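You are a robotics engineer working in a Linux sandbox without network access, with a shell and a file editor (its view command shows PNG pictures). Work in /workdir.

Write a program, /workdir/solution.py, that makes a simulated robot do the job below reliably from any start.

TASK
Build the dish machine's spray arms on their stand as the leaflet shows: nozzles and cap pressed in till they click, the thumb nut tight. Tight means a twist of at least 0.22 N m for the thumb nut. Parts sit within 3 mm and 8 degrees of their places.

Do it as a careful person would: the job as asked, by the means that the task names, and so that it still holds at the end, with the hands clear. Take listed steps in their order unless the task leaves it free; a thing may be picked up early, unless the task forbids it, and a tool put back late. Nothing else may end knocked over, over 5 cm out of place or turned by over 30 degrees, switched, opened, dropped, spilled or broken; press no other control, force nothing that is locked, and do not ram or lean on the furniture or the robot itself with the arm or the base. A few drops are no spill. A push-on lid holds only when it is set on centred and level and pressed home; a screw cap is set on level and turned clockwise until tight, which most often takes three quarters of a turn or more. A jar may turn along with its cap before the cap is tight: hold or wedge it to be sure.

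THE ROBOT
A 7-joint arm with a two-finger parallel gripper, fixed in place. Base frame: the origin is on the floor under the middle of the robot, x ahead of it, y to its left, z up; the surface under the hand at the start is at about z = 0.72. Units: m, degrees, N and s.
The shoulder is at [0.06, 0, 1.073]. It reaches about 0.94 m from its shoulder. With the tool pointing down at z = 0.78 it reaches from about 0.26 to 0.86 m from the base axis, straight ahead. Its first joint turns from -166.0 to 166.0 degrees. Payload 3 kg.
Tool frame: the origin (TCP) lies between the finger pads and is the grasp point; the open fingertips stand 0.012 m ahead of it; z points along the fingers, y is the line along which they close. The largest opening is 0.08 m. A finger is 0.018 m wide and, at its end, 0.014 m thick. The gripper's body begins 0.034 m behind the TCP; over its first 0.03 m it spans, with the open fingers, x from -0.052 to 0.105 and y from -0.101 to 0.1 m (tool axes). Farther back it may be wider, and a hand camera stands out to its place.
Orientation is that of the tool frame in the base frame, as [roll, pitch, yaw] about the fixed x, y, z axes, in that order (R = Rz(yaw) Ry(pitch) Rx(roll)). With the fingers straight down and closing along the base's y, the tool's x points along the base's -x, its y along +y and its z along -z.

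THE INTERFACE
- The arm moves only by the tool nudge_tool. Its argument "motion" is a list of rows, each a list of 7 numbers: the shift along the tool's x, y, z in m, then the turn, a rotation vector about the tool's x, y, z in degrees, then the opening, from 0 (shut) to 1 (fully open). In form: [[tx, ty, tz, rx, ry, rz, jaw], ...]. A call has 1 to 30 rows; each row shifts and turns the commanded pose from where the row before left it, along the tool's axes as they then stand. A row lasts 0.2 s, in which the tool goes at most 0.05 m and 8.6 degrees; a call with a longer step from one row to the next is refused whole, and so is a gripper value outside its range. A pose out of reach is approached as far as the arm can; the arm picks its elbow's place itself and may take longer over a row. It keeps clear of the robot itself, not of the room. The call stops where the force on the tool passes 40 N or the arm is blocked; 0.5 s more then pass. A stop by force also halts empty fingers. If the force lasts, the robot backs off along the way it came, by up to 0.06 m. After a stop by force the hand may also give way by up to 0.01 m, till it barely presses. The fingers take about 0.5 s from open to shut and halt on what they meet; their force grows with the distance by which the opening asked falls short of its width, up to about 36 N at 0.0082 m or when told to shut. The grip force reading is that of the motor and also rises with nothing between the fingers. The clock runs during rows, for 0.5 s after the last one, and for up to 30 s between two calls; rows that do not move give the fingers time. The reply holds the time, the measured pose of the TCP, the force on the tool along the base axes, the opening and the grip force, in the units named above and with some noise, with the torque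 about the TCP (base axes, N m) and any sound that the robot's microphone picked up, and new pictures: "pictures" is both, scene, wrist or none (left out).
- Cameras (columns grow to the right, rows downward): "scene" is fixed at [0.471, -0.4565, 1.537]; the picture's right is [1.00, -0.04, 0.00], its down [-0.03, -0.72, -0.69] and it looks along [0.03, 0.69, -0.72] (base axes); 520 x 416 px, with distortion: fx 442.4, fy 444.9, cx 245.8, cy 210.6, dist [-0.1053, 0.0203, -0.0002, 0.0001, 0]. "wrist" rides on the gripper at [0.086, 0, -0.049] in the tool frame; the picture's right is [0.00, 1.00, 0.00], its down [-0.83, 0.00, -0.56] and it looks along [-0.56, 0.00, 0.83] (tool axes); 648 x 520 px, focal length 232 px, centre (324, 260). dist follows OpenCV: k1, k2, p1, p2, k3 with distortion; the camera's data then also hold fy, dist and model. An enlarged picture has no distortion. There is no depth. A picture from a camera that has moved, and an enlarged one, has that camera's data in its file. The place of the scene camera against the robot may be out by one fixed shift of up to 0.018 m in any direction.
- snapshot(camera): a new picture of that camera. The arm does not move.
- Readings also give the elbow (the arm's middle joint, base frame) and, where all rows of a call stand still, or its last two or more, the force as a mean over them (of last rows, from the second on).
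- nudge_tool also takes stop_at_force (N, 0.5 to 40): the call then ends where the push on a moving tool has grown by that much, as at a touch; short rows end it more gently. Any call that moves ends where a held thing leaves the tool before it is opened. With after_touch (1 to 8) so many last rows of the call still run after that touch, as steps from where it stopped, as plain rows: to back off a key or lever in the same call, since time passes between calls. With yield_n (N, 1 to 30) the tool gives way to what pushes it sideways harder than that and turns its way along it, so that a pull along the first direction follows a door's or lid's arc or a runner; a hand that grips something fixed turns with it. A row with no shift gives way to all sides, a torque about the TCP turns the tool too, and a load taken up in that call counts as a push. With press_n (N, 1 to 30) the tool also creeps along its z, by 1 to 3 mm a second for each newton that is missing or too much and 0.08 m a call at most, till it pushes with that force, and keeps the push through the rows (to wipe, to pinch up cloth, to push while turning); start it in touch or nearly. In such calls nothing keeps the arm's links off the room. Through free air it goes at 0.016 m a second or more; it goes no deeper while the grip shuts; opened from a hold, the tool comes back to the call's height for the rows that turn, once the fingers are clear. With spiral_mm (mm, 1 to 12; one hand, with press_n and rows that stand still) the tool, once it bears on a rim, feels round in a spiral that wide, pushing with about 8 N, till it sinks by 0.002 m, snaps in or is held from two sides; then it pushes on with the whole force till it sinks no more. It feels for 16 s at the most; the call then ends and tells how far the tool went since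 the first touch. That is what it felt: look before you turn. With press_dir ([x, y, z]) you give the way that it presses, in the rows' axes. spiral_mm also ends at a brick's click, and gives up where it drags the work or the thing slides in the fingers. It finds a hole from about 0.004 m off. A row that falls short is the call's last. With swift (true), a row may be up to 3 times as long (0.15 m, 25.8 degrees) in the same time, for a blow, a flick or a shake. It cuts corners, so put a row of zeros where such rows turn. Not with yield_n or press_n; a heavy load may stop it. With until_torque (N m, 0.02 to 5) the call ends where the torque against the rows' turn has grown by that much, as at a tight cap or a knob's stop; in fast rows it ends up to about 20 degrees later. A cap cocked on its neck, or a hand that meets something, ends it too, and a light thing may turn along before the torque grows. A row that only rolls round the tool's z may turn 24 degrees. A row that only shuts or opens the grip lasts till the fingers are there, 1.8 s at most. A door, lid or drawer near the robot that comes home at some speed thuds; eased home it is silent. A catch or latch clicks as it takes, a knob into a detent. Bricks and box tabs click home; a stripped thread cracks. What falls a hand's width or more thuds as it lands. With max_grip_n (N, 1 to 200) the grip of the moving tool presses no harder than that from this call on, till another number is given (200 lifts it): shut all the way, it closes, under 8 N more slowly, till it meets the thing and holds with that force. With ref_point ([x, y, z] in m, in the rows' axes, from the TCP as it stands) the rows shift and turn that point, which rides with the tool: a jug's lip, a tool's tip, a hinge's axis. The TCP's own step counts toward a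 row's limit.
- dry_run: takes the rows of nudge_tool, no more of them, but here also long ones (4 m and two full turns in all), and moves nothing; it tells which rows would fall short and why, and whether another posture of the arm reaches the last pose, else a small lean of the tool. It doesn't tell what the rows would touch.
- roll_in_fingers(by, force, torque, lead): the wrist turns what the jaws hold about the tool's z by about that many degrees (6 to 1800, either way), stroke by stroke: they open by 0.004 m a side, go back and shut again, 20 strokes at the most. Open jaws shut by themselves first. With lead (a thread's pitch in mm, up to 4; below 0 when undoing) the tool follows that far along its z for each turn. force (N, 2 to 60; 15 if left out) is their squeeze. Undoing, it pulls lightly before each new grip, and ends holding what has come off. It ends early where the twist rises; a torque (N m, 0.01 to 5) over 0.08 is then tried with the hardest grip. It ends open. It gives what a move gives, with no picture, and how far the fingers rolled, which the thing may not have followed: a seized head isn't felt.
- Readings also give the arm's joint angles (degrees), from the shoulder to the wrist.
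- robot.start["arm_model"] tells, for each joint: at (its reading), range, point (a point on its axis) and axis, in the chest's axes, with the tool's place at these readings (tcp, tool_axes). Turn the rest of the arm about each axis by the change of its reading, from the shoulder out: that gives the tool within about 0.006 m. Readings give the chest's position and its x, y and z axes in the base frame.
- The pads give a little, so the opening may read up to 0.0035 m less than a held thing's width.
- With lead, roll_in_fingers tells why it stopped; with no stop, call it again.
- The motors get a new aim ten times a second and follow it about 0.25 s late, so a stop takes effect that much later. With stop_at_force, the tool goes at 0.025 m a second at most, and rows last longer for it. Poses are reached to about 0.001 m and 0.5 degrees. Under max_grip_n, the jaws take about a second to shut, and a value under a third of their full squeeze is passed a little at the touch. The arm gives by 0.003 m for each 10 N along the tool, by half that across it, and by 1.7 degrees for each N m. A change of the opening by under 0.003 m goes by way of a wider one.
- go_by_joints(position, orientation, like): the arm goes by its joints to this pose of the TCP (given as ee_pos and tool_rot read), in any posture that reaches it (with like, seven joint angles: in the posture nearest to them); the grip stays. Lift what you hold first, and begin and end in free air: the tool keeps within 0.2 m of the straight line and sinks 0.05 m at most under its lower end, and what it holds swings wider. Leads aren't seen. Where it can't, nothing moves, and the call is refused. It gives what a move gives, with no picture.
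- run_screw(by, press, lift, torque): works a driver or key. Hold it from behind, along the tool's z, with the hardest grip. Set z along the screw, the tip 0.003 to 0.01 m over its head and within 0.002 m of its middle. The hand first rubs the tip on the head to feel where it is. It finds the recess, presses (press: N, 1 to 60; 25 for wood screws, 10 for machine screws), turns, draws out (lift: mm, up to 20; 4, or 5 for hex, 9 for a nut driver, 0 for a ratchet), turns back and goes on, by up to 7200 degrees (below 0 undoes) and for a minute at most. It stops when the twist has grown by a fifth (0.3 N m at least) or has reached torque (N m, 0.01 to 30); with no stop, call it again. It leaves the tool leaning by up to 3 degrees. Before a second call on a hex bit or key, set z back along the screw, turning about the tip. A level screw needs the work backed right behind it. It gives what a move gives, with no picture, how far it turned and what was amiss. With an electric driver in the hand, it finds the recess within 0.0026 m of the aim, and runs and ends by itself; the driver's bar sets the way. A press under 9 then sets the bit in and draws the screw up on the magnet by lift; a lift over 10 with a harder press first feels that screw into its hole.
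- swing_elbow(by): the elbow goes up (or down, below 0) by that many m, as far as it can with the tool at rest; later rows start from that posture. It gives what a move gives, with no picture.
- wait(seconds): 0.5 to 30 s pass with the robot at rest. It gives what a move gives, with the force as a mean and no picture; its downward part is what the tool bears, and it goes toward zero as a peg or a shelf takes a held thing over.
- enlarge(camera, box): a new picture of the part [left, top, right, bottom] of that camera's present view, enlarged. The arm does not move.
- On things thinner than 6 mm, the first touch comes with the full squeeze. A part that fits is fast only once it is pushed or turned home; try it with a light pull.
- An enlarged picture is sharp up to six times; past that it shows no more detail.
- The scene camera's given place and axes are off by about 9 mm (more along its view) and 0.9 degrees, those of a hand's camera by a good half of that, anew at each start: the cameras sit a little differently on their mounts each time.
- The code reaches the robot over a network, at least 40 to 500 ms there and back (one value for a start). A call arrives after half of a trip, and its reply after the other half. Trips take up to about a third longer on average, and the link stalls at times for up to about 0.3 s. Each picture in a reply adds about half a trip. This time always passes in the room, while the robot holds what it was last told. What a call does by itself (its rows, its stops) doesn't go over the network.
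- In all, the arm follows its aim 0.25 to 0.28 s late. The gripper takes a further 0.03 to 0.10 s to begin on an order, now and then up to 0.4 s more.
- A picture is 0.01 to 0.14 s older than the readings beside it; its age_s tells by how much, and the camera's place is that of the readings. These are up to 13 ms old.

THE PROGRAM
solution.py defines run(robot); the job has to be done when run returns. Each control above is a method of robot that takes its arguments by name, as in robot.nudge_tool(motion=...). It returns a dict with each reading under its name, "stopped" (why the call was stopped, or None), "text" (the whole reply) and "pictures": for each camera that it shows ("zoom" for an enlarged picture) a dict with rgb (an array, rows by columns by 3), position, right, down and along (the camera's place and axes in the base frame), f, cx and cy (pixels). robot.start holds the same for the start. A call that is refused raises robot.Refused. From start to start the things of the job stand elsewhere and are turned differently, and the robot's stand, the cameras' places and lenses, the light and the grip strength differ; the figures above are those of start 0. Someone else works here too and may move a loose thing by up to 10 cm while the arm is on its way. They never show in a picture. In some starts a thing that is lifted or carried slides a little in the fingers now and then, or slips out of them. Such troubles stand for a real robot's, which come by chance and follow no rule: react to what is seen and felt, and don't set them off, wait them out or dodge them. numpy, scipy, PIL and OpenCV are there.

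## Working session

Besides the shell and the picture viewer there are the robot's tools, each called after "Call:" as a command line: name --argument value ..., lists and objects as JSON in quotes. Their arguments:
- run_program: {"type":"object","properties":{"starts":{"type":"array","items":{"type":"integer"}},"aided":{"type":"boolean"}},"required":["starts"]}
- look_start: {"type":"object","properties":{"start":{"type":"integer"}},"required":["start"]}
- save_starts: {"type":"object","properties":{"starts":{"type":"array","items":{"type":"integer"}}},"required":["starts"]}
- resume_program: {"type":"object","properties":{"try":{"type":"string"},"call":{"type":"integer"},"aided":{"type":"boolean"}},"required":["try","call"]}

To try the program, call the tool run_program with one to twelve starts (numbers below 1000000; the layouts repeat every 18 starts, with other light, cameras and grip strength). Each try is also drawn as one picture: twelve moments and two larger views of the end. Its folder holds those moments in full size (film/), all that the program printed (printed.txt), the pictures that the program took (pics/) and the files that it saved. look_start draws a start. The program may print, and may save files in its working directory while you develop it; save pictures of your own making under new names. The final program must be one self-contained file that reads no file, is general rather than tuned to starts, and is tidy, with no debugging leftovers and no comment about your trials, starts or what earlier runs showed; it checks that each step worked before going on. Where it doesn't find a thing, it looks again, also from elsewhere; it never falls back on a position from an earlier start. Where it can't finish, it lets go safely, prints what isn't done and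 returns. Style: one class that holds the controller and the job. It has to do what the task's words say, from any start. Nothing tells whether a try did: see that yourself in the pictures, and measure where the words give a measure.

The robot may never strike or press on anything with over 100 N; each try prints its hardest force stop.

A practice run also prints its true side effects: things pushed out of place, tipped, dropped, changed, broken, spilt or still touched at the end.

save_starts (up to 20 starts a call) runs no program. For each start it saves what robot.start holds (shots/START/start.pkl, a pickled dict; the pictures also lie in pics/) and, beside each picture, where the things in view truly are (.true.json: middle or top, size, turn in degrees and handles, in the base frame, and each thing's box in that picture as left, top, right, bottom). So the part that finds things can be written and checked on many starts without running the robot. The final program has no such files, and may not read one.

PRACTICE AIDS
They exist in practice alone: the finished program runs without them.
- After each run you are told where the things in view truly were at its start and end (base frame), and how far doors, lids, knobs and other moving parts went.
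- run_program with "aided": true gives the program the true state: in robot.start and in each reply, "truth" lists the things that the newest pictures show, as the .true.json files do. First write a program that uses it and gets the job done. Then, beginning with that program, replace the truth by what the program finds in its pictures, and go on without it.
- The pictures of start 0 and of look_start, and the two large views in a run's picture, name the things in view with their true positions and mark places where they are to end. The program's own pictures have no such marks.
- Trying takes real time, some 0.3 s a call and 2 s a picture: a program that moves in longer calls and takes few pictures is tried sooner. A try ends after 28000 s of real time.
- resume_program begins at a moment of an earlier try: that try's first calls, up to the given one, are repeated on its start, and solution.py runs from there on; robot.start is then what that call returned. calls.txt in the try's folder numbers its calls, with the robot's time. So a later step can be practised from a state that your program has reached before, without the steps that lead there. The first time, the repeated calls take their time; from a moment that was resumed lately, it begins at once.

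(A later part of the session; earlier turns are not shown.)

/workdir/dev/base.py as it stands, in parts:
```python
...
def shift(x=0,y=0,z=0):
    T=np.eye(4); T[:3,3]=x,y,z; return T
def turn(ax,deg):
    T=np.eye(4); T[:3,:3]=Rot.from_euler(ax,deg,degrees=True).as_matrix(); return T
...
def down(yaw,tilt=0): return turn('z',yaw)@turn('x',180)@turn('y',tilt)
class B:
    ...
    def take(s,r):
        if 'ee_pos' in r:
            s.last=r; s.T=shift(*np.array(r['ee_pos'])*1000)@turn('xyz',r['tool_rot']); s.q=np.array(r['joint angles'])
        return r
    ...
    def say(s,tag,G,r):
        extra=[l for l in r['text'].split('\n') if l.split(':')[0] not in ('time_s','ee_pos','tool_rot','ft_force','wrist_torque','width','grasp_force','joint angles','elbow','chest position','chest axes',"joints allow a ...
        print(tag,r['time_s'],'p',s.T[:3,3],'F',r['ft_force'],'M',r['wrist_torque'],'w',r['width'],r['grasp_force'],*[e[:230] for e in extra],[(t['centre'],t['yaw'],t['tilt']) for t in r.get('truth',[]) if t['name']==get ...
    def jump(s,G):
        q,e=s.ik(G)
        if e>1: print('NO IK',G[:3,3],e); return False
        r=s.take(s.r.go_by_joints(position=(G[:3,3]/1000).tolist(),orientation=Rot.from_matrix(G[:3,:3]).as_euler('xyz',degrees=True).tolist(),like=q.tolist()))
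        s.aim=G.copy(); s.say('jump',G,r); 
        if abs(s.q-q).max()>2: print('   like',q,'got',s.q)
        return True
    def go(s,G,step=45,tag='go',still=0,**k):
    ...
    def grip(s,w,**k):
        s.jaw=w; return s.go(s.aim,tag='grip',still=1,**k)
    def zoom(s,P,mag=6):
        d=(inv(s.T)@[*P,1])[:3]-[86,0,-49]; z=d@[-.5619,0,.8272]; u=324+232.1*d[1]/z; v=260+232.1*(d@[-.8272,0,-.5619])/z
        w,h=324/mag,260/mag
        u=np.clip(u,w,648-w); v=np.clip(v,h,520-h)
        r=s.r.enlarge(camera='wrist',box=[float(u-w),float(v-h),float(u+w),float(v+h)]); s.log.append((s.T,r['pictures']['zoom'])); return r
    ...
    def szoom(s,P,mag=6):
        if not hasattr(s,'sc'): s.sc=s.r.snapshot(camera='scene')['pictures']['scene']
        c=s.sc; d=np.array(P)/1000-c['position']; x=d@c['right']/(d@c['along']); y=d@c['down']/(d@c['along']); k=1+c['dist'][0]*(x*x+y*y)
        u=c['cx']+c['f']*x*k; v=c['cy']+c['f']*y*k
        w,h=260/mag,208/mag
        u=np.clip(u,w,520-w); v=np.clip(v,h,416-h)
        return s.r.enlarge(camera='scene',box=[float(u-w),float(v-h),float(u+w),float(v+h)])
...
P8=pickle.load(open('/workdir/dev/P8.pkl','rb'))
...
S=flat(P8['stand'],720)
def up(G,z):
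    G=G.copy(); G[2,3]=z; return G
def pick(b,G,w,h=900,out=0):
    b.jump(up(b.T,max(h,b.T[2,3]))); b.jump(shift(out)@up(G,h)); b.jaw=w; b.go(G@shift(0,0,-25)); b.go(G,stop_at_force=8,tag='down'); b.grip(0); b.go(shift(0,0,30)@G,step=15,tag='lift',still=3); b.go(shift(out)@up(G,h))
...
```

```bash
cd /workdir && grep -v -E "^(jump|go) " runs/010_start8/printed.txt | cut -c1-420
```

```text
--nozzle press_n
down 142.1 p [ 546.  -418.4  739. ] F [0.4, -0.4, 0.5] M [0.0, 0.04, -0.02] w 0.0286 0.0 [([0.547, -0.419, 0.732], 143.0, 0)]
grip 143.6 p [ 546.  -418.4  739.2] F [0.2, -0.7, 0.8] M [0.0, 0.0, -0.03] w 0.0181 23.7 mean force: [0.1, -0.19, 0.44] [([0.547, -0.419, 0.732], 143.0, 0)]
lift 145.4 p [ 546.4 -419.   769. ] F [0.8, -0.2, -0.7] M [-0.01, -0.01, 0.04] w 0.0181 24.8 mean force: [-0.04, 0.24, -0.06] [([0.547, -0.419, 0.762], 143.0, 0)]
   like [ -17.44   -3.82    0.    152.84   -0.01   30.98 -107.33] got [ -22.4   -3.9    5.1  152.9    0.6   30.9 -107.4]
A 152.3 p [ 458.4 -125.2  795.6] F [0.0, -0.3, 0.1] M [0.02, 0.02, 0.0] w 0.0181 24.1 mean force: [0.4, -0.14, -0.43] [([0.458, -0.124, 0.789], -87.0, 0)]
PRESS 154.9 p [ 458.6 -125.2  786.9] F [-1.8, 0.9, 17.9] M [-0.03, -0.04, -0.12] w 0.0181 24.6 mean force: [-2.04, 0.17, 13.57] [([0.459, -0.125, 0.78], -87.0, 2)]
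PRESS 156.8 p [ 458.6 -125.2  786.9] F [-1.8, 0.5, 18.0] M [-0.03, 0.0, -0.09] w 0.0181 24.0 mean force: [-1.82, 0.67, 18.01] [([0.459, -0.125, 0.78], -87.0, 2)]
pull 157.9 p [ 458.2 -125.2  786.9] F [-1.2, 0.1, 1.6] M [-0.03, -0.05, -0.02] w 0.0181 23.5 stops so far: 1, the hardest at 40 N stopped in row 2: the force on the tool passed its limit at 40 N (the readings are from after the stop); the commanded pose is now the measured one [([0.458, -0.125, 0.78], -87.0, 2)]
grip 159.1 p [ 458.2 -125.2  787. ] F [-0.2, 0.0, -0.5] M [0.01, -0.02, -0.02] w 0.0278 0.1 mean force: [-0.29, -0.08, 0.39] stops so far: 1, the hardest at 40 N [([0.458, -0.125, 0.78], -87.0, 2)]
--nozzle tilted
down 168.9 p [ 560.4 -306.2  739. ] F [1.3, 0.1, 2.8] M [-0.11, -0.11, 0.0] w 0.0289 0.0 stops so far: 1, the hardest at 40 N [([0.558, -0.304, 0.732], 87.0, 0)]
grip 170.3 p [ 560.7 -305.1  738.8] F [0.6, 0.2, 2.9] M [-0.07, -0.11, 0.02] w 0.0177 24.0 mean force: [0.55, -0.36, 2.85] stops so far: 1, the hardest at 40 N [([0.558, -0.304, 0.732], 87.0, 0)]
lift 172.2 p [ 560.  -305.9  768.7] F [0.6, -0.3, 0.3] M [-0.01, -0.01, 0.02] w 0.0177 23.8 mean force: [-0.2, -0.04, 0.06] stops so far: 1, the hardest at 40 N [([0.557, -0.304, 0.762], 87.0, 0)]
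A 178.0 p [461.1  96.6 796.1] F [0.6, 0.4, 0.5] M [0.0, 0.0, 0.02] w 0.0177 24.5 mean force: [0.22, -0.15, -0.43] stops so far: 1, the hardest at 40 N [([0.458, 0.097, 0.79], 117.0, 0)]
press 8 179.4 p [461.2  96.1 792.4] F [-0.3, 1.8, 1.0] M [-0.01, 0.01, -0.02] w 0.0177 23.9 mean force: [0.33, 1.48, 1.01] stops so far: 1, the hardest at 40 N [([0.458, 0.096, 0.786], 117.0, 0)]
press 6 180.9 p [461.1  96.3 790.9] F [-1.7, 1.8, 2.9] M [-0.01, 0.03, 0.02] w 0.0177 24.0 mean force: [-0.36, 0.43, 2.86] stops so far: 1, the hardest at 40 N [([0.458, 0.096, 0.784], 117.0, 0)]
press 4 182.3 p [461.2  96.1 790. ] F [-0.9, 0.7, 5.0] M [0.0, 0.04, -0.03] w 0.0177 24.0 mean force: [-1.23, 0.44, 5.17] stops so far: 1, the hardest at 40 N [([0.458, 0.096, 0.783], 117.0, 0)]
press 2 183.8 p [461.3  96.1 789.9] F [-2.0, 1.2, 9.5] M [-0.03, 0.09, 0.0] w 0.0177 23.7 mean force: [-2.41, 0.15, 10.74] stops so far: 1, the hardest at 40 N [([0.458, 0.096, 0.783], 117.0, 0)]
press 0 185.2 p [461.3  96.1 789.8] F [-4.3, -0.1, 18.1] M [-0.07, 0.15, 0.02] w 0.0177 24.1 mean force: [-4.71, 0.04, 17.69] stops so far: 1, the hardest at 40 N [([0.458, 0.096, 0.783], 117.0, 0)]
press -2 186.7 p [461.4  96.1 789.8] F [-6.3, 0.1, 24.7] M [-0.11, 0.15, -0.04] w 0.0177 23.9 mean force: [-6.69, -0.12, 24.47] stops so far: 1, the hardest at 40 N [([0.458, 0.096, 0.783], 117.0, 0)]
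press -4 188.1 p [461.4  96.1 789.8] F [-8.4, -0.1, 30.4] M [-0.08, 0.18, -0.02] w 0.0177 24.1 mean force: [-8.4, -0.41, 31.34] stops so far: 1, the hardest at 40 N [([0.458, 0.096, 0.783], 117.0, 1)]
grip 191.5 p [461.5  96.  790. ] F [0.8, -0.4, 0.3] M [0.01, 0.0, 0.0] w 0.0279 0.1 mean force: [0.04, 0.05, 0.48] stops so far: 1, the hardest at 40 N [([0.458, 0.096, 0.783], 117.0, 0)]
--nozzle off 2.5
down 199.8 p [ 566.4 -249.1  739.1] F [-0.1, 0.2, 0.2] M [-0.02, 0.03, -0.01] w 0.029 0.1 stops so far: 1, the hardest at 40 N [([0.567, -0.249, 0.732], -52.0, 0)]
grip 201.2 p [ 566.3 -249.1  739.1] F [0.6, 0.4, -0.1] M [0.0, 0.03, -0.02] w 0.0179 24.6 mean force: [0.06, -0.03, 0.09] stops so far: 1, the hardest at 40 N [([0.567, -0.249, 0.732], -52.0, 0)]
lift 203.0 p [ 567.1 -249.4  769.2] F [-0.5, 0.1, 0.7] M [0.0, 0.01, 0.04] w 0.0179 23.5 mean force: [-0.22, 0.19, 0.07] stops so far: 1, the hardest at 40 N [([0.567, -0.249, 0.762], -52.0, 0)]
   like [ 18.35  -3.43   0.   152.36  -0.01  31.07 -71.53] got [ 10.1  -3.4   8.4 152.3   1.1  31.2 -72.1]
A 208.8 p [457.8 133.1 796.1] F [0.1, 0.5, -0.2] M [0.01, -0.01, -0.02] w 0.0179 24.4 mean force: [0.42, 0.0, -0.25] stops so far: 1, the hardest at 40 N [([0.458, 0.133, 0.789], 38.0, 0)]
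SPIRAL 217.3 p [459.4 132.5 787. ] F [-0.9, -0.5, 1.2] M [-0.02, -0.01, 0.0] w 0.0179 24.0 mean force: [-0.42, 0.91, 9.03] the tool went since the first touch: [0.0014, -0.0007, -0.0033] stops so far: 1, the hardest at 40 N stopped in row 4: it sank and bears again, or is held from two sides; the commanded pose is now the measured one [([0.459, 0.133, 0.78], 38.0, 4)]
time_s: 217.3
ee_pos: [0.4594, 0.1325, 0.787]
tool_rot: [-180.0, 0.2, -90.7]
ft_force: [-0.9, -0.5, 1.2]
mean force: [-0.42, 0.91, 9.03]
wrist_torque: [-0.02, -0.01, 0.0]
width: 0.0179
grasp_force: 24.0
joint angles: [10.9, 16.9, 5.8, 150.8, -7.1, 12.4, -65.8]
elbow: [0.2285, 0.0399, 1.3511]
joints allow a turn about the tool's z of: [240.0, -180.0]
the tool went since the first touch: [0.0014, -0.0007, -0.0033]
chest position: [-0.0, 0.0001, 1.073]
chest axes: [[1.0, 0.0, 0.0001], [0.0, 1.0, 0.0], [-0.0001, 0.0, 1.0]]
stops so far: 1, the hardest at 40 N
stopped in row 4: it sank and bears again, or is held from two sides; the commanded pose is now the measured one
grip 219.0 p [459.6 132.5 787.1] F [-0.3, 0.0, -0.1] M [-0.01, -0.01, 0.0] w 0.028 0.0 mean force: [-0.24, -0.01, 0.26] stops so far: 1, the hardest at 40 N [([0.459, 0.133, 0.781], 38.0, 4)]
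--spacer
   like [ 18.55  -3.35   0.01 152.21  -0.31  31.3  -70.98] got [  8.3  -3.4  10.5 152.2   0.8  31.3 -71.8]
down 227.6 p [527.9 348.1 751.1] F [0.3, 0.0, 0.3] M [-0.02, 0.01, 0.05] w 0.0479 0.0 stops so far: 1, the hardest at 40 N [([0.527, 0.347, 0.74], 46.0, 0)]
grip 229.0 p [527.8 348.1 751. ] F [1.2, 0.1, -0.4] M [0.04, -0.03, 0.0] w 0.0354 24.3 mean force: [-0.06, 0.1, 0.22] stops so far: 1, the hardest at 40 N [([0.527, 0.347, 0.74], 46.0, 0)]
lift 230.9 p [527.5 347.9 781.4] F [0.0, 0.2, -0.3] M [0.03, 0.02, -0.02] w 0.0354 23.9 mean force: [-0.17, -0.16, -0.1] stops so far: 1, the hardest at 40 N [([0.527, 0.347, 0.77], 46.0, 0)]
IN 239.2 p [458.9   4.6 820.5] F [0.4, 0.2, -0.2] M [-0.01, 0.01, 0.03] w 0.0354 23.8 stops so far: 1, the hardest at 40 N [([0.458, 0.005, 0.809], 0.0, 0)]
grip 240.6 p [458.7   4.6 820.5] F [0.1, -0.2, 0.4] M [0.02, 0.0, 0.02] w 0.0445 0.1 mean force: [0.03, -0.19, -0.08] stops so far: 1, the hardest at 40 N [([0.458, 0.004, 0.787], 0.0, 0)]
--rinse
down 248.8 p [485.7 425.1 743.8] F [0.1, 0.4, -0.3] M [-0.01, -0.02, 0.0] w 0.0345 0.0 stops so far: 1, the hardest at 40 N [([0.445, 0.424, 0.736], -1.0, 0)]
grip 250.2 p [485.8 425.2 744.2] F [-0.4, -0.6, 0.9] M [0.06, 0.05, -0.01] w 0.0219 23.8 mean force: [0.0, -0.13, 0.57] stops so far: 1, the hardest at 40 N [([0.445, 0.426, 0.736], 0.0, 0)]
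lift 252.0 p [486.  425.2 774.6] F [-0.3, 0.8, -1.9] M [0.02, -0.02, -0.01] w 0.022 23.9 mean force: [-0.09, -0.09, -1.74] stops so far: 1, the hardest at 40 N [([0.445, 0.425, 0.766], 0.0, 0)]
   like [  0.63  -0.61   0.   148.8   -0.01  31.81   0.74] got [  5.2  -0.7  -4.6 148.8  -0.3  31.9   1.2]
A 257.6 p [498.7   5.1 872.3] F [-0.2, 0.0, -1.2] M [-0.01, -0.1, 0.01] w 0.0219 24.0 mean force: [0.43, 0.12, -1.96] stops so far: 1, the hardest at 40 N [([0.457, 0.005, 0.864], 0.0, 1)]
IN 261.1 p [499.6   5.  815.1] F [0.3, 0.4, -2.4] M [-0.01, -0.08, -0.02] w 0.022 23.6 stops so far: 1, the hardest at 40 N stopped in row 2: the force on the tool changed by as much as was asked; the commanded pose now lies on the row's line, as far along as the tool got [([0.458, 0.005, 0.807], 0.0, 1)]
grip 262.6 p [499.7   5.  815.2] F [0.7, 1.1, -1.0] M [0.0, 0.02, -0.02] w 0.0319 0.1 mean force: [-0.01, -0.06, -0.42] stops so far: 1, the hardest at 40 N [([0.459, 0.005, 0.807], 0.0, 0)]
--collar
down 271.4 p [596.9 339.4 739.5] F [-0.1, -0.3, 0.2] M [0.02, 0.01, 0.05] w 0.0496 0.1 stops so far: 1, the hardest at 40 N [([0.593, 0.339, 0.732], -64.0, 22)]
grip 273.4 p [597.2 339.2 739.6] F [1.3, 0.5, 0.8] M [0.02, 0.04, -0.02] w 0.0371 23.2 mean force: [-0.01, 0.07, 0.21] stops so far: 1, the hardest at 40 N [([0.593, 0.339, 0.732], -64.0, 22)]
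lift 275.2 p [597.5 339.7 768.6] F [-0.3, 0.5, -0.8] M [0.02, 0.0, -0.01] w 0.0371 23.9 mean force: [-0.35, -0.25, -0.34] stops so far: 1, the hardest at 40 N [([0.593, 0.34, 0.761], -64.0, 22)]
IN 284.2 p [459.3   4.6 828.6] F [-1.0, -0.5, 0.1] M [0.02, -0.02, -0.03] w 0.0368 23.3 stops so far: 1, the hardest at 40 N stopped in row 1: the force on the tool changed by as much as was asked; the commanded pose now lies on the row's line, as far along as the tool got [([0.458, 0.005, 0.82], -72.0, 0)]
grip 285.6 p [459.3   4.6 828.6] F [-0.1, 0.2, 0.4] M [-0.02, 0.0, -0.02] w 0.0457 0.1 mean force: [-0.11, -0.06, 0.0] stops so far: 1, the hardest at 40 N [([0.458, 0.005, 0.82], -72.0, 0)]
--nut
   like [ 37.02  -0.33   0.   148.43  -0.01  31.89   5.49] got [ 18.9  -0.2  18.2 148.3   0.   32.1   5.7]
down 293.5 p [413.2 266.2 743.6] F [-0.5, -0.5, 0.8] M [-0.04, 0.03, 0.02] w 0.0476 0.1 stops so far: 1, the hardest at 40 N [([0.412, 0.266, 0.736], -88.0, 0)]
grip 295.0 p [413.2 266.2 743.6] F [-0.7, -0.1, 0.3] M [0.03, -0.01, -0.02] w 0.0356 23.9 mean force: [-0.17, -0.26, -0.02] stops so far: 1, the hardest at 40 N [([0.412, 0.266, 0.736], -88.0, 0)]
lift 296.8 p [412.9 266.  773.6] F [0.0, -0.4, -0.2] M [0.01, 0.05, -0.01] w 0.0356 23.9 mean force: [-0.25, -0.17, -0.67] stops so far: 1, the hardest at 40 N [([0.412, 0.265, 0.766], -88.0, 0)]
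IN 305.0 p [458.9   5.6 864.5] F [0.2, 0.2, -1.3] M [0.03, -0.01, 0.01] w 0.0357 23.9 stops so far: 1, the hardest at 40 N stopped in row 1: the force on the tool changed by as much as was asked; the commanded pose now lies on the row's line, as far along as the tool got [([0.458, 0.005, 0.857], -120.0, 1)]
ROLL 326.9 p [458.3   5.3 861.7] F [-0.4, 0.1, 0.5] M [0.05, -0.02, -0.01] w 0.0093 21.1 mean force: [-0.09, 0.11, 0.15] stops so far: 1, the hardest at 40 N fingers rolled: 90.0 strokes: 2 stopped: the grip shut on nothing [([0.458, 0.005, 0.841], 150.0, 0)]
time_s: 326.9
ee_pos: [0.4583, 0.0053, 0.8617]
tool_rot: [-179.8, 0.0, -90.2]
ft_force: [-0.4, 0.1, 0.5]
mean force: [-0.09, 0.11, 0.15]
wrist_torque: [0.05, -0.02, -0.01]
width: 0.0093
grasp_force: 21.1
joint angles: [-0.2, 0.0, 1.0, 156.8, 0.1, 23.0, -89.1]
elbow: [0.142, -0.0, 1.3891]
chest position: [0.0001, 0.0001, 1.073]
chest axes: [[1.0, 0.0, 0.0], [0.0, 1.0, 0.0], [0.0, 0.0, 1.0]]
stops so far: 1, the hardest at 40 N
fingers rolled: 90.0
strokes: 2
stopped: the grip shut on nothing
                                                                                                                                                                                                                                                                                                                                                                                                                                    
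```

View /workdir/runs/010_start8/film.png

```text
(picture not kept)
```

```bash
cd /workdir && tail -8 runs/010_start8/calls.txt; python3 - <<'EOF'
import json,glob
for f in glob.glob('/workdir/runs/010_start8/pics/*'): print(f)
import pickle,numpy as np
P=pickle.load(open('/workdir/dev/P8.pkl','rb'))
for k,v in P.items(): print(k,v[:3,3].round(1))
EOF
```

```text
175 302.5 s nudge_tool
176 302.8 s enlarge
177 303.3 s snapshot
178 305.0 s nudge_tool
179 326.9 s roll_in_fingers
180 327.2 s snapshot
181 327.7 s enlarge
182 328.2 s enlarge
/workdir/runs/010_start8/pics/219_zoom.png
/workdir/runs/010_start8/pics/107_zoom.json
/workdir/runs/010_start8/pics/214_scene.png
/workdir/runs/010_start8/pics/213_zoom.json
/workdir/runs/010_start8/pics/214_scene.json
/workdir/runs/010_start8/pics/108_scene.json
/workdir/runs/010_start8/pics/107_zoom.png
/workdir/runs/010_start8/pics/218_scene.png
/workdir/runs/010_start8/pics/108_scene.png
/workdir/runs/010_start8/pics/220_zoom.png
/workdir/runs/010_start8/pics/218_scene.json
/workdir/runs/010_start8/pics/219_zoom.json
/workdir/runs/010_start8/pics/220_zoom.json
/workdir/runs/010_start8/pics/213_zoom.png
corner nozzle [ 621.3 -152.3  720.5]
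wash nozzle [ 469.6 -460.2  720.5]
rinse nozzle [ 610.7 -250.6  720.4]
hub [282.1 399.1 725.8]
thumb nut [412.7 265.9 728.2]
cap [622.9 197.5 720.1]
spacer [527.3 347.5 728.6]
thrust ring [250.3 297.8 720.5]
collar [591.5 338.9 727.4]
rack [ 423.6 -294.8  722.9]
wash arm [301.4  25.8 720. ]
rinse arm [445.3 424.5 728.1]
mat [443.4 341.9 720.2]
leaflet [683.   88.7 717.2]
stand [458.6   4.8 719.7]
```

```bash
cd /workdir && cat dev/base.py > solution.py && cat >> solution.py <<'EOF'

def run(robot):
    b=B(robot); b.jaw=0; robot.snapshot(camera='scene'); b.near=100; b.watch='thumb nut'
    G=S@down(-90)
    b.go(up(G,835),stop_at_force=10,tag='IN'); b.go(up(G,835),stop_at_force=10,tag='IN')
    for k in range(8):
        r=b.take(robot.roll_in_fingers(by=720,force=20,torque=.3,lead=1.5)); b.say('ROLL',G,r)
        if r['stopped']: break
    print(r['text']); b.aim=b.T.copy(); b.jaw=46
    b.szoom((458,5,830))
    b.grip(0)
    for k in range(8):
        b.go(b.aim@turn('z',2),still=2,tag='tw')
    b.grip(46)
    b.near=36
    b.watch='wash nozzle'; print('--push')
    for x in (-91,130):
        G=S@shift(x,0,46+24+12)@down(0 if x>0 else 180); b.go(up(b.aim,920)); b.jump(up(G,920)); b.jaw=0; b.go(shift(0,0,9)@G,still=2,tag='A')
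        for z in (4,2,0,-2,-4,-6): b.go(shift(0,0,z)@G,still=2,tag='press %d'%z)
    b.go(up(b.aim,920))
    b.watch='rinse nozzle'; print('--blue'); pick(b,shift(610.4,-250.8,743)@down(120),27)
    G=S@shift(0,100,86+23)@down(90); b.jump(up(G,920)); b.go(shift(0,0,12)@G,still=2,tag='A'); b.zoom(b.T[:3,3]-[0,0,20],3)
    for z in (8,6,4,2,0,-2,-4,-6): b.go(shift(0,0,z)@G,still=2,tag='press %d'%z)
    b.go(G); b.grip(26); b.go(up(G,920))
    b.watch='spindle cap'; print('--cap'); pick(b,shift(622.5,197.3,736)@down(110),29)
    G=S@shift(0,0,121+16)@down(90); b.jump(up(G,920)); b.go(shift(0,0,13)@G,still=2,tag='A'); b.zoom(b.T[:3,3]-[0,0,20],3)
    for z in (10,8,6,4,2,0,-2,-4,-6): b.go(shift(0,0,z)@G,still=2,tag='press %d'%z,pictures='wrist' if z==10 else 'none')
    b.go(G); b.grip(28); b.go(up(G,920)); b.szoom((458,5,830))
    print(' '*3000)
EOF
```

```text
(no output)
```

Call:
resume_program --try "010_start8" --call 178 --aided true

```text
start 8: the program ran to its end; ended at 571 s after 81 calls; force stops 3, the hardest at 40 N; side effects: none; picture: runs/011_start8/film.png
truly, at the start (base frame, m): spindle stand middle [0.458, 0.005, 0.785], turned -90.0 degrees; thrust ring middle [0.25, 0.298, 0.725], turned -173.0 degrees; square hub middle [0.275, 0.399, 0.758], turned -71.0 degrees; long wash arm middle [0.301, 0.026, 0.73], turned -90.0 degrees; square spacer middle [0.527, 0.347, 0.74], turned 46.0 degrees; short rinse arm middle [0.445, 0.424, 0.736], turned -1.0 degrees; bronze collar middle [0.593, 0.339, 0.732], turned -64.0 degrees; thumb nut middle [0.412, 0.266, 0.736], turned -88.0 degrees; spindle cap middle [0.622, 0.197, 0.729], turned -27.0 degrees; wash nozzle middle [0.558, -0.304, 0.732], turned 87.0 degrees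; wash nozzle middle [0.547, -0.419, 0.732], turned 143.0 degrees; wash nozzle middle [0.359, -0.175, 0.732], turned 116.0 degrees; wash nozzle middle [0.469, -0.46, 0.732], turned -147.0 degrees; wash nozzle middle [0.256, -0.199, 0.732], turned -136.0 degrees; wash nozzle middle [0.567, -0.249, 0.732], turned -52.0 degrees; corner nozzle middle [0.299, -0.227, 0.732], turned 104.0 degrees
truly, at the end (base frame, m): spindle stand middle [0.458, 0.005, 0.785], turned -90.0 degrees; thrust ring middle [0.458, 0.005, 0.74], turned 136.0 degrees; long wash arm middle [0.458, 0.004, 0.765], turned -90.0 degrees; square spacer middle [0.458, 0.004, 0.787], turned 0.0 degrees; short rinse arm middle [0.458, 0.005, 0.807], turned 0.0 degrees; bronze collar middle [0.458, 0.005, 0.82], turned -67.0 degrees; thumb nut middle [0.458, 0.005, 0.834], turned -54.0 degrees; spindle cap middle [0.458, 0.005, 0.851], turned -137.0 degrees; wash nozzle middle [0.458, 0.095, 0.778], turned 112.0 degrees; wash nozzle middle [0.458, -0.126, 0.778], turned -87.0 degrees; wash nozzle middle [0.359, -0.175, 0.732], turned 116.0 degrees; wash nozzle middle [0.458, -0.087, 0.778], turned -16.0 degrees; wash nozzle middle [0.256, -0.199, 0.732], turned -136.0 degrees; wash nozzle middle [0.458, 0.135, 0.781], turned 41.0 degrees; corner nozzle middle [0.299, -0.227, 0.732], turned 104.0 degrees; corner nozzle middle [0.62, -0.152, 0.732], turned -74.0 degrees
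```

```bash
cd /workdir; grep -v -E "^(jump|go) " runs/011_start8/printed.txt | sed 's/stops so far: 1, the hardest at 40 N//' | cut -c1-350
```

```text
IN 311.4 p [459.3   4.8 847.4] F [1.3, -0.4, -1.7] M [-0.05, -0.08, 0.02] w 0.0355 24.3  stopped in row 1: the force on the tool changed by as much as was asked; the commanded pose now lies on the row's line, as far along as the tool got [([0.458, 0.005, 0.841], -119.0, 0)]
IN 312.8 p [459.3   4.8 846.7] F [1.9, -0.1, -3.3] M [-0.07, -0.06, 0.01] w 0.0355 24.2  stopped in row 1: the force on the tool changed by as much as was asked; the commanded pose now lies on the row's line, as far along as the tool got [([0.458, 0.005, 0.841], -119.0, 0)]
ROLL 362.9 p [458.2   4.9 843.3] F [0.0, -0.6, 0.8] M [-0.03, -0.03, 0.0] w 0.0548 0.1 mean force: [-0.02, 0.3, 0.1]  fingers rolled: 720.0 strokes: 6 [([0.458, 0.005, 0.838], -119.0, 0)]
ROLL 413.9 p [458.3   4.9 839.8] F [0.4, -0.4, 0.4] M [-0.01, 0.01, -0.01] w 0.0548 0.0 mean force: [0.01, 0.23, -0.1]  fingers rolled: 720.0 strokes: 6 [([0.458, 0.005, 0.835], -119.0, 0)]
ROLL 437.6 p [458.3   4.9 839.3] F [-0.5, -0.5, 1.4] M [-0.06, 0.04, 0.06] w 0.0357 9.2 stops so far: 2, the hardest at 40 N stopped: the force on the tool passed its limit at 40 N (the readings are from after the stop); the commanded pose is now the measured one fingers rolled: 280.0 strokes: 3 [([0.458, 0.005, 0.834], -38.0, 0)]
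time_s: 437.6
ee_pos: [0.4583, 0.0049, 0.8393]
tool_rot: [179.5, -0.2, -100.7]
ft_force: [-0.5, -0.5, 1.4]
wrist_torque: [-0.06, 0.04, 0.06]
width: 0.0357
grasp_force: 9.2
joint angles: [-6.4, 4.5, 6.8, 156.1, -1.7, 19.9, -77.3]
elbow: [0.1673, -0.0004, 1.3807]
chest position: [-0.0, -0.0, 1.073]
chest axes: [[1.0, 0.0, 0.0], [0.0, 1.0, 0.0], [0.0, 0.0, 1.0]]
stops so far: 2, the hardest at 40 N
stopped: the force on the tool passed its limit at 40 N (the readings are from after the stop); the commanded pose is now the measured one
fingers rolled: 280.0
strokes: 3
grip 439.9 p [458.3   4.9 839.2] F [0.1, -0.1, 0.9] M [-0.01, 0.17, 0.0] w 0.0358 24.1 mean force: [0.46, -0.24, 0.51] stops so far: 2, the hardest at 40 N [([0.458, 0.005, 0.834], -38.0, 0)]
tw 441.3 p [458.3   4.9 839.2] F [0.5, -0.9, 0.7] M [0.03, 0.12, 0.0] w 0.0358 23.3 mean force: [0.11, 0.24, 0.07] stops so far: 2, the hardest at 40 N [([0.458, 0.005, 0.834], -40.0, 0)]
tw 442.8 p [458.3   4.9 839.2] F [-1.8, -0.1, 0.0] M [0.02, -0.1, -0.02] w 0.0358 23.9 mean force: [0.18, 0.2, 0.5] stops so far: 2, the hardest at 40 N [([0.458, 0.005, 0.834], -42.0, 0)]
tw 444.3 p [458.3   4.9 839.2] F [0.5, -0.5, 0.2] M [-0.01, 0.12, 0.01] w 0.0358 24.0 mean force: [-0.07, 0.26, 0.32] stops so far: 2, the hardest at 40 N [([0.458, 0.005, 0.834], -44.0, 0)]
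tw 445.7 p [458.3   4.9 839.2] F [1.4, 0.4, 0.2] M [-0.03, 0.0, -0.01] w 0.0358 24.0 mean force: [0.45, -0.28, 0.21] stops so far: 2, the hardest at 40 N [([0.458, 0.005, 0.834], -46.0, 0)]
tw 447.2 p [458.4   4.9 839.2] F [-1.3, -0.2, 0.3] M [-0.03, -0.09, -0.05] w 0.0358 23.7 mean force: [0.3, 0.38, 0.01] stops so far: 2, the hardest at 40 N [([0.458, 0.005, 0.834], -48.0, 0)]
tw 448.6 p [458.4   4.9 839.2] F [1.7, -0.4, -0.1] M [-0.01, 0.0, 0.0] w 0.0358 23.5 mean force: [0.42, -0.03, -0.06] stops so far: 2, the hardest at 40 N [([0.458, 0.005, 0.834], -50.0, 0)]
tw 450.0 p [458.4   4.9 839.2] F [0.4, -0.4, 0.0] M [-0.03, -0.11, 0.01] w 0.0358 23.4 mean force: [0.01, -0.4, 0.08] stops so far: 2, the hardest at 40 N [([0.458, 0.005, 0.834], -52.0, 0)]
tw 451.5 p [458.4   4.9 839.2] F [0.1, -0.4, 0.1] M [0.08, 0.11, 0.03] w 0.0358 23.6 mean force: [-0.33, 0.06, 0.1] stops so far: 2, the hardest at 40 N [([0.458, 0.005, 0.834], -54.0, 0)]
grip 452.9 p [458.3   4.9 839.2] F [0.2, -0.2, -0.1] M [0.01, -0.02, 0.0] w 0.0457 0.0 mean force: [-0.01, -0.05, -0.08] stops so far: 2, the hardest at 40 N [([0.458, 0.005, 0.834], -54.0, 0)]
--push
A 461.0 p [458.6  94.8 810.9] F [-0.2, 0.0, -0.2] M [-0.01, 0.04, 0.01] w 0.0 16.6 mean force: [0.22, 0.09, -0.28] stops so far: 2, the hardest at 40 N [([0.458, 0.095, 0.783], 112.0, 2)]
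press 4 462.4 p [459.4  95.7 807.2] F [1.1, 0.8, 2.9] M [-0.02, 0.01, -0.02] w 0.0 16.5 mean force: [0.29, -0.41, 1.95] stops so far: 2, the hardest at 40 N [([0.458, 0.096, 0.783], 112.0, 1)]
press 2 463.9 p [459.5  95.5 806.7] F [-0.1, -0.9, 7.1] M [-0.05, 0.01, -0.01] w 0.0 16.7 mean force: [-0.2, -1.09, 7.08] stops so far: 2, the hardest at 40 N [([0.458, 0.095, 0.782], 112.0, 0)]
press 0 465.3 p [459.1  95.5 804. ] F [0.1, -0.9, 6.3] M [-0.04, 0.02, 0.0] w 0.0 16.7 mean force: [0.58, -1.81, 7.08] stops so far: 2, the hardest at 40 N [([0.458, 0.096, 0.78], 112.0, 1)]
press -2 466.8 p [459.3  95.3 802.5] F [-0.1, 0.2, 7.0] M [-0.02, 0.04, 0.0] w 0.0 16.7 mean force: [-0.21, -0.56, 6.42] heard: snap stops so far: 2, the hardest at 40 N [([0.458, 0.095, 0.778], 112.0, 0)]
press -4 468.2 p [459.2  95.3 802.3] F [0.6, -1.4, 10.6] M [-0.04, 0.01, 0.02] w 0.0 17.4 mean force: [-0.09, -1.97, 10.51] stops so far: 2, the hardest at 40 N [([0.458, 0.095, 0.778], 112.0, 0)]
press -6 469.6 p [459.5  95.3 802.1] F [-3.5, -1.2, 16.3] M [-0.03, 0.08, -0.01] w 0.0 16.2 mean force: [-3.89, -1.21, 16.44] stops so far: 2, the hardest at 40 N [([0.458, 0.096, 0.778], 112.0, 1)]
   like [ -17.44   -6.89    0.    152.35   -0.01   34.53 -107.33] got [ -12.6   -7.    -5.   152.5   -1.    34.3 -106.7]
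A 478.9 p [ 457.9 -125.1  811.8] F [-0.1, -0.7, 0.0] M [0.02, 0.04, -0.04] w 0.0 17.2 mean force: [0.24, 0.16, -0.41] stops so far: 2, the hardest at 40 N [([0.458, -0.125, 0.78], -87.0, 1)]
press 4 480.4 p [ 458.1 -125.   806.8] F [-1.3, -0.3, 0.6] M [-0.01, 0.01, 0.0] w 0.0 16.6 mean force: [0.2, -0.01, 0.03] stops so far: 2, the hardest at 40 N [([0.458, -0.125, 0.78], -87.0, 1)]
press 2 481.8 p [ 458.3 -125.2  804.9] F [0.6, 0.2, 1.3] M [-0.04, -0.01, 0.0] w 0.0 16.8 mean force: [-0.03, 0.18, 0.7] stops so far: 2, the hardest at 40 N [([0.458, -0.125, 0.78], -87.0, 1)]
press 0 483.3 p [ 458.4 -125.5  804.7] F [-1.2, -0.7, 6.1] M [-0.02, 0.08, 0.02] w 0.0 16.8 mean force: [-1.04, 0.0, 5.04] stops so far: 2, the hardest at 40 N [([0.458, -0.126, 0.78], -87.0, 0)]
press -2 484.7 p [ 458.5 -125.5  802.7] F [-0.9, -0.5, 6.5] M [0.02, 0.01, -0.03] w 0.0 16.9 mean force: [-1.56, 0.45, 7.09] heard: snap stops so far: 2, the hardest at 40 N [([0.458, -0.126, 0.779], -87.0, 1)]
press -4 486.1 p [ 458.5 -125.6  802.1] F [-3.1, 0.9, 10.8] M [0.02, 0.06, 0.01] w 0.0 17.4 mean force: [-3.36, 0.52, 10.78] stops so far: 2, the hardest at 40 N [([0.458, -0.126, 0.778], -87.0, 1)]
press -6 487.6 p [ 458.6 -125.6  801.9] F [-4.5, 1.5, 15.6] M [0.0, 0.11, 0.01] w 0.0 17.1 mean force: [-4.46, 1.2, 15.7] stops so far: 2, the hardest at 40 N [([0.458, -0.126, 0.778], -87.0, 1)]
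--blue
down 497.8 p [ 609.8 -251.4  743.1] F [0.1, 0.6, 0.4] M [-0.01, 0.01, 0.0] w 0.027 0.0 stops so far: 2, the hardest at 40 N []
grip 499.2 p [ 609.8 -251.3  743.2] F [0.3, 1.1, 0.4] M [0.0, 0.03, -0.01] w 0.015 24.0 mean force: [-0.09, 0.14, -0.13] stops so far: 2, the hardest at 40 N []
lift 501.1 p [ 610.1 -251.1  773.4] F [-0.8, -0.1, -0.1] M [0.02, 0.03, 0.02] w 0.015 24.0 mean force: [-0.01, 0.14, 0.05] stops so far: 2, the hardest at 40 N []
   like [   0.54    5.16   -0.    137.12   -0.01   37.72 -179.35] got [  -8.4    9.     3.5  132.2   -0.8   38.9 -132. ]
A 509.1 p [580.6 -44.8 837.8] F [0.4, 0.0, -0.5] M [-0.01, -0.03, 0.0] w 0.0 19.1 mean force: [0.41, 0.04, -0.79] stops so far: 2, the hardest at 40 N []
press 8 512.2 p [559.1   4.2 837.8] F [-0.3, -0.3, 0.1] M [0.03, 0.0, 0.0] w 0.0 18.6 mean force: [-0.26, 0.05, -0.02] stops so far: 2, the hardest at 40 N []
press 6 513.7 p [558.8   4.2 835.9] F [-0.3, 0.5, -0.2] M [-0.01, 0.01, 0.0] w 0.0 18.7 mean force: [0.02, 0.23, 0.12] stops so far: 2, the hardest at 40 N []
press 4 515.1 p [558.8   4.3 833.8] F [-0.7, 0.1, 0.4] M [-0.02, 0.0, 0.01] w 0.0 18.6 mean force: [-0.09, 0.19, 0.27] stops so far: 2, the hardest at 40 N []
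press 2 516.5 p [558.9   4.5 831.9] F [1.0, -0.2, -0.5] M [0.02, 0.0, 0.01] w 0.0 19.2 mean force: [-0.14, -0.06, -0.28] stops so far: 2, the hardest at 40 N []
press 0 518.0 p [558.8   4.4 829.5] F [0.2, -0.1, 0.4] M [0.01, -0.04, -0.03] w 0.0 18.4 mean force: [-0.03, 0.04, 0.48] stops so far: 2, the hardest at 40 N []
press -2 519.4 p [558.9   4.4 827.7] F [0.9, -0.6, -0.1] M [0.02, -0.01, 0.0] w 0.0 18.9 mean force: [-0.15, 0.18, -0.3] stops so far: 2, the hardest at 40 N []
press -4 520.9 p [559.1   4.4 826. ] F [0.2, -0.3, 0.4] M [0.0, 0.0, -0.02] w 0.0 19.0 mean force: [0.51, 0.04, 0.88] stops so far: 2, the hardest at 40 N []
press -6 522.3 p [559.    4.4 824.1] F [0.3, 0.7, 0.5] M [0.01, 0.01, 0.01] w 0.0 18.6 mean force: [0.33, -0.09, 0.42] stops so far: 2, the hardest at 40 N []
grip 524.8 p [558.5   4.2 829.5] F [0.4, -1.0, 0.0] M [0.0, -0.01, 0.01] w 0.0261 0.0 mean force: [-0.22, 0.25, 0.25] stops so far: 2, the hardest at 40 N []
--cap
down 539.5 p [620.8 196.7 736.7] F [-0.4, -0.2, 0.6] M [0.0, -0.08, -0.01] w 0.029 0.1 stops so far: 3, the hardest at 40 N [([0.622, 0.197, 0.729], -27.0, 0)]
grip 540.9 p [621.3 196.8 737.1] F [0.1, 0.2, -0.3] M [-0.01, 0.0, 0.0] w 0.0181 23.8 mean force: [-0.16, -0.12, 0.23] stops so far: 3, the hardest at 40 N [([0.621, 0.197, 0.729], -28.0, 0)]
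lift 542.7 p [622.4 196.8 767. ] F [-0.2, 0.3, 0.1] M [0.01, 0.02, -0.02] w 0.0181 24.3 mean force: [-0.17, -0.15, -0.13] stops so far: 3, the hardest at 40 N [([0.622, 0.198, 0.759], -28.0, 0)]
   like [   0.7    -9.9     0.    155.74   -0.01   34.15 -179.18] got [   2.7   -9.9   -2.   155.9   -0.8   33.9 -178.2]
A 553.2 p [459.3   5.2 870.4] F [-0.5, -0.2, -0.1] M [-0.02, 0.01, 0.0] w 0.0181 24.2 mean force: [0.31, -0.34, -0.56] stops so far: 3, the hardest at 40 N [([0.46, 0.005, 0.862], -138.0, 0)]
press 10 555.1 p [459.1   5.1 867.3] F [0.2, 0.7, 0.2] M [-0.01, 0.0, -0.04] w 0.0181 24.3 mean force: [-0.24, 0.09, 0.25] stops so far: 3, the hardest at 40 N [([0.46, 0.005, 0.859], -138.0, 0)]
press 8 556.7 p [458.6   5.  866.5] F [-1.5, 1.0, 2.8] M [0.0, 0.07, -0.02] w 0.0181 23.9 mean force: [-1.86, -0.14, 4.03] stops so far: 3, the hardest at 40 N [([0.46, 0.005, 0.858], -138.0, 0)]
press 6 558.2 p [458.    4.9 863.1] F [-0.9, -0.5, -0.2] M [0.0, 0.02, 0.04] w 0.0181 23.7 mean force: [-2.02, 0.15, 2.92] stops so far: 3, the hardest at 40 N [([0.459, 0.005, 0.855], -138.0, 1)]
press 4 559.6 p [458.1   5.1 861.2] F [-0.5, -0.1, -0.8] M [-0.03, 0.01, 0.0] w 0.0181 24.6 mean force: [-1.51, -0.06, 0.38] stops so far: 3, the hardest at 40 N [([0.459, 0.005, 0.853], -137.0, 1)]
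press 2 561.1 p [458.    4.7 860. ] F [-3.5, 1.0, 2.2] M [0.05, 0.01, -0.03] w 0.0181 23.5 mean force: [-3.6, 0.63, 2.65] stops so far: 3, the hardest at 40 N [([0.459, 0.005, 0.852], -137.0, 1)]
press 0 562.5 p [458.    4.8 859.8] F [-3.4, 0.7, 7.5] M [0.0, 0.01, 0.02] w 0.0181 23.5 mean force: [-3.16, -0.24, 6.89] stops so far: 3, the hardest at 40 N [([0.459, 0.005, 0.851], -137.0, 1)]
press -2 564.0 p [457.2   5.  858.7] F [-4.9, 0.4, 10.2] M [0.06, 0.06, -0.01] w 0.0181 24.0 mean force: [-6.08, 0.07, 10.94] heard: snap stops so far: 3, the hardest at 40 N [([0.458, 0.005, 0.851], -137.0, 0)]
press -4 565.4 p [457.3   5.1 858.6] F [-9.2, -1.0, 16.1] M [0.04, 0.05, -0.03] w 0.0181 23.2 mean force: [-9.35, -1.53, 16.53] stops so far: 3, the hardest at 40 N [([0.458, 0.005, 0.851], -137.0, 0)]
press -6 566.8 p [458.2   5.  857.1] F [-7.4, -1.7, 16.4] M [-0.03, 0.04, -0.03] w 0.0181 24.2 mean force: [-8.02, -1.7, 17.52] stops so far: 3, the hardest at 40 N [([0.458, 0.005, 0.851], -137.0, 0)]
grip 569.3 p [458.3   4.9 857.1] F [0.0, -0.3, 0.8] M [0.0, 0.03, 0.0] w 0.0278 0.1 mean force: [0.33, -0.07, -0.02] stops so far: 3, the hardest at 40 N [([0.458, 0.005, 0.851], -137.0, 0)]
                                                                                                                                                                                                                                                                                                                                                              
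```

```bash
cd /workdir && sed -n '/--blue/,/^press 10/p' runs/011_start8/printed.txt | grep -v ^press | cut -c1-350; ls runs/011_start8/pics runs/011_start8/film; ls -la --time-style=full-iso runs/011_start8/ runs/010_start8
```

```text
--blue
jump 490.1 p [ 458.3 -125.6  919.3] F [-0.7, 0.7, -0.2] M [-0.03, 0.03, 0.02] w 0.0 17.4 stops so far: 2, the hardest at 40 N []
jump 494.5 p [ 610.6 -250.8  899.8] F [-0.1, -1.1, -0.3] M [-0.02, -0.04, 0.04] w 0.0 17.4 stops so far: 2, the hardest at 40 N []
go 495.9 p [ 609.9 -250.8  768.3] F [0.0, -0.4, 0.4] M [0.01, 0.05, -0.01] w 0.027 0.0 stops so far: 2, the hardest at 40 N []
down 497.8 p [ 609.8 -251.4  743.1] F [0.1, 0.6, 0.4] M [-0.01, 0.01, 0.0] w 0.027 0.0 stops so far: 2, the hardest at 40 N []
grip 499.2 p [ 609.8 -251.3  743.2] F [0.3, 1.1, 0.4] M [0.0, 0.03, -0.01] w 0.015 24.0 mean force: [-0.09, 0.14, -0.13] stops so far: 2, the hardest at 40 N []
lift 501.1 p [ 610.1 -251.1  773.4] F [-0.8, -0.1, -0.1] M [0.02, 0.03, 0.02] w 0.015 24.0 mean force: [-0.01, 0.14, 0.05] stops so far: 2, the hardest at 40 N []
go 502.7 p [ 610.8 -250.7  899.9] F [-0.1, -0.2, 0.1] M [0.03, 0.01, 0.02] w 0.015 24.0 stops so far: 2, the hardest at 40 N []
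jump 507.4 p [581.2 -44.  917.8] F [-0.5, 1.7, 1.4] M [-0.1, 0.0, 0.0] w 0.0 18.9 heard: thud stops so far: 2, the hardest at 40 N stopped: the held thing left the tool; the commanded pose is now the measured one []
   like [   0.54    5.16   -0.    137.12   -0.01   37.72 -179.35] got [  -8.4    9.     3.5  132.2   -0.8   38.9 -132. ]
A 509.1 p [580.6 -44.8 837.8] F [0.4, 0.0, -0.5] M [-0.01, -0.03, 0.0] w 0.0 19.1 mean force: [0.41, 0.04, -0.79] stops so far: 2, the hardest at 40 N []
go 523.4 p [558.3   4.3 829.2] F [-1.2, -0.2, -0.2] M [-0.03, -0.01, 0.05] w 0.0 18.6 stops so far: 2, the hardest at 40 N []
grip 524.8 p [558.5   4.2 829.5] F [0.4, -1.0, 0.0] M [0.0, -0.01, 0.01] w 0.0261 0.0 mean force: [-0.22, 0.25, 0.25] stops so far: 2, the hardest at 40 N []
go 526.3 p [558.6   4.6 919.9] F [0.3, 0.0, -1.1] M [0.01, 0.01, 0.0] w 0.0261 0.1 stops so far: 2, the hardest at 40 N []
--cap
jump 527.8 p [558.9   4.6 919.7] F [-0.9, -0.1, 0.2] M [-0.03, 0.02, -0.01] w 0.0261 0.0 stops so far: 2, the hardest at 40 N []
jump 535.2 p [622.4 197.3 900.5] F [0.3, -0.5, 0.2] M [0.01, -0.03, 0.01] w 0.0261 0.1 stops so far: 2, the hardest at 40 N []
go 537.0 p [622.9 196.9 777.2] F [-0.7, 0.7, -0.3] M [-0.01, 0.02, -0.04] w 0.029 0.0 stops so far: 3, the hardest at 40 N stopped in row 4: the force on the tool passed its limit at 40 N (the readings are from after the stop); the commanded pose is now the measured one []
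down 539.5 p [620.8 196.7 736.7] F [-0.4, -0.2, 0.6] M [0.0, -0.08, -0.01] w 0.029 0.1 stops so far: 3, the hardest at 40 N [([0.622, 0.197, 0.729], -27.0, 0)]
grip 540.9 p [621.3 196.8 737.1] F [0.1, 0.2, -0.3] M [-0.01, 0.0, 0.0] w 0.0181 23.8 mean force: [-0.16, -0.12, 0.23] stops so far: 3, the hardest at 40 N [([0.621, 0.197, 0.729], -28.0, 0)]
lift 542.7 p [622.4 196.8 767. ] F [-0.2, 0.3, 0.1] M [0.01, 0.02, -0.02] w 0.0181 24.3 mean force: [-0.17, -0.15, -0.13] stops so far: 3, the hardest at 40 N [([0.622, 0.198, 0.759], -28.0, 0)]
go 544.2 p [620.9 197.3 900.7] F [0.7, 1.0, 0.5] M [-0.01, -0.04, -0.01] w 0.0181 24.4 stops so far: 3, the hardest at 40 N [([0.621, 0.198, 0.892], -28.0, 0)]
jump 551.5 p [458.6   5.6 920.1] F [0.3, -0.2, 0.0] M [0.0, 0.01, 0.0] w 0.0181 24.3 stops so far: 3, the hardest at 40 N [([0.459, 0.005, 0.911], -138.0, 0)]
   like [   0.7    -9.9     0.    155.74   -0.01   34.15 -179.18] got [   2.7   -9.9   -2.   155.9   -0.8   33.9 -178.2]
A 553.2 p [459.3   5.2 870.4] F [-0.5, -0.2, -0.1] M [-0.02, 0.01, 0.0] w 0.0181 24.2 mean force: [0.31, -0.34, -0.56] stops so far: 3, the hardest at 40 N [([0.46, 0.005, 0.862], -138.0, 0)]
runs/011_start8/film:
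00_132s.png
01_150s.png
02_178s.png
03_200s.png
04_230s.png
05_255s.png
06_302s.png
07_363s.png
08_438s.png
09_462s.png
10_541s.png
11_571s.png

runs/011_start8/pics:
217_scene.json
217_scene.png
226_scene.json
226_scene.png
227_zoom.json
227_zoom.png
268_zoom.json
268_zoom.png
291_zoom.json
291_zoom.png
292_wrist.json
292_wrist.png
305_zoom.json
305_zoom.png
runs/010_start8:
total 1616
drwxr-xr-x  4 agent agent    4096 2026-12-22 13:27:33.178749642 +0000 .
drwxr-xr-x 12 agent agent    4096 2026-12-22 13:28:19.930747543 +0000 ..
-rw-r--r--  1 agent agent    4041 1970-01-01 00:00:00.000000000 +0000 calls.txt
drwxr-xr-x  2 agent agent    4096 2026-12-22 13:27:33.170749643 +0000 film
-rw-r--r--  1 agent agent 1596931 1970-01-01 00:00:00.000000000 +0000 film.png
drwxr-xr-x  2 agent agent    4096 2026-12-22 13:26:55.715979121 +0000 pics
-rw-r--r--  1 agent agent   20637 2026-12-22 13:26:55.726751324 +0000 printed.txt
-rw-r--r--  1 agent agent    8529 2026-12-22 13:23:33.607451641 +0000 solution.py

runs/011_start8/:
total 1620
drwxr-xr-x  4 agent agent    4096 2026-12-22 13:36:55.590724385 +0000 .
drwxr-xr-x 12 agent agent    4096 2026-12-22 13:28:19.930747543 +0000 ..
-rw-r--r--  1 agent agent    5830 1970-01-01 00:00:00.000000000 +0000 calls.txt
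drwxr-xr-x  2 agent agent    4096 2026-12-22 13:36:55.586724385 +0000 film
-rw-r--r--  1 agent agent 1605313 1970-01-01 00:00:00.000000000 +0000 film.png
drwxr-xr-x  2 agent agent    4096 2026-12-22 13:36:33.980965892 +0000 pics
-rw-r--r--  1 agent agent   17530 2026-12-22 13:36:33.986725355 +0000 printed.txt
-rw-r--r--  1 agent agent    7827 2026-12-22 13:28:19.939937963 +0000 solution.py
```

View /workdir/runs/011_start8/film.png

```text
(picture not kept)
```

```bash
cd /workdir && cat dev/base.py > solution.py && cat >> solution.py <<'EOF'

def run(robot):
    b=B(robot); b.jaw=0; robot.snapshot(camera='scene'); b.near=100; b.watch='thumb nut'
    G=S@down(-90); t0=time.time()
    b.go(up(G,847.5),step=4,tag='IN',still=2)
    def rows(R,tag,**k):
        r=b.take(robot.nudge_tool(motion=R,**k)); b.say(tag,G,r); print('   q7',b.q[6],round(time.time()-t0)); return r
    n=4
    for k in range(10):
        r=rows([[0,0,.0001,0,0,24,0]]*n,'turn',until_torque=.2)
        if r['stopped']: break
        n=10
        rows([[0,0,0,0,0,0,.6]]+[[0,0,0,0,0,-24,.6]]*n+[[0]*7],'back')
    for k in range(3): rows([[0]*7]*2,'still')
    rows([[0,0,0,0,0,0,.6]]+[[0,0,0,0,0,-15,.6]]*(6 if b.q[6]>0 else 0)+[[0]*7],'back')
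    rows([[0,0,0,0,0,2,0]]*30,'slow',until_torque=.3)
    for k in range(3): rows([[0]*7]*2,'still')
    for k in range(14): rows([[0,0,0,0,0,3,0]]+[[0]*7]*2,'step')
    rows([[0,0,0,0,0,0,.6]],'open')
    r=b.take(robot.roll_in_fingers(by=120,force=20,torque=.3,lead=1.5)); b.say('ROLL',G,r); print(r['text'])
    print(' '*3000)
EOF
```

```text
(no output)
```

Call:
resume_program --try "010_start8" --call 178 --aided true

```text
start 8: the program ran to its end; ended at 435 s after 45 calls; force stops 0; side effects: none; picture: runs/012_start8/film.png
truly, at the start (base frame, m): spindle stand middle [0.458, 0.005, 0.785], turned -90.0 degrees; thrust ring middle [0.25, 0.298, 0.725], turned -173.0 degrees; square hub middle [0.275, 0.399, 0.758], turned -71.0 degrees; long wash arm middle [0.301, 0.026, 0.73], turned -90.0 degrees; square spacer middle [0.527, 0.347, 0.74], turned 46.0 degrees; short rinse arm middle [0.445, 0.424, 0.736], turned -1.0 degrees; bronze collar middle [0.593, 0.339, 0.732], turned -64.0 degrees; thumb nut middle [0.412, 0.266, 0.736], turned -88.0 degrees; spindle cap middle [0.622, 0.197, 0.729], turned -27.0 degrees; wash nozzle middle [0.558, -0.304, 0.732], turned 87.0 degrees; wash nozzle middle [0.547, -0.419, 0.732], turned 143.0 degrees; wash nozzle middle [0.359, -0.175, 0.732], turned 116.0 degrees; wash nozzle middle [0.469, -0.46, 0.732], turned -147.0 degrees; wash nozzle middle [0.256, -0.199, 0.732], turned -136.0 degrees; wash nozzle middle [0.567, -0.249, 0.732], turned -52.0 degrees; corner nozzle middle [0.299, -0.227, 0.732], turned 104.0 degrees
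truly, at the end (base frame, m): spindle stand middle [0.458, 0.005, 0.785], turned -90.0 degrees; thrust ring middle [0.458, 0.005, 0.74], turned 136.0 degrees; square hub middle [0.458, 0.005, 0.779], turned -92.0 degrees; long wash arm middle [0.458, 0.005, 0.765], turned -90.0 degrees; square spacer middle [0.458, 0.004, 0.787], turned -2.0 degrees; short rinse arm middle [0.458, 0.005, 0.806], turned -4.0 degrees; bronze collar middle [0.458, 0.005, 0.819], turned -73.0 degrees; thumb nut middle [0.458, 0.005, 0.832], turned 169.0 degrees; spindle cap middle [0.622, 0.197, 0.729], turned -27.0 degrees; wash nozzle middle [0.458, 0.096, 0.783], turned 112.0 degrees; wash nozzle middle [0.458, -0.125, 0.78], turned -87.0 degrees; wash nozzle middle [0.359, -0.175, 0.732], turned 116.0 degrees; wash nozzle middle [0.458, -0.086, 0.778], turned -16.0 degrees; wash nozzle middle [0.256, -0.199, 0.732], turned -136.0 degrees; wash nozzle middle [0.458, 0.135, 0.781], turned 41.0 degrees; corner nozzle middle [0.299, -0.227, 0.732], turned 104.0 degrees
```

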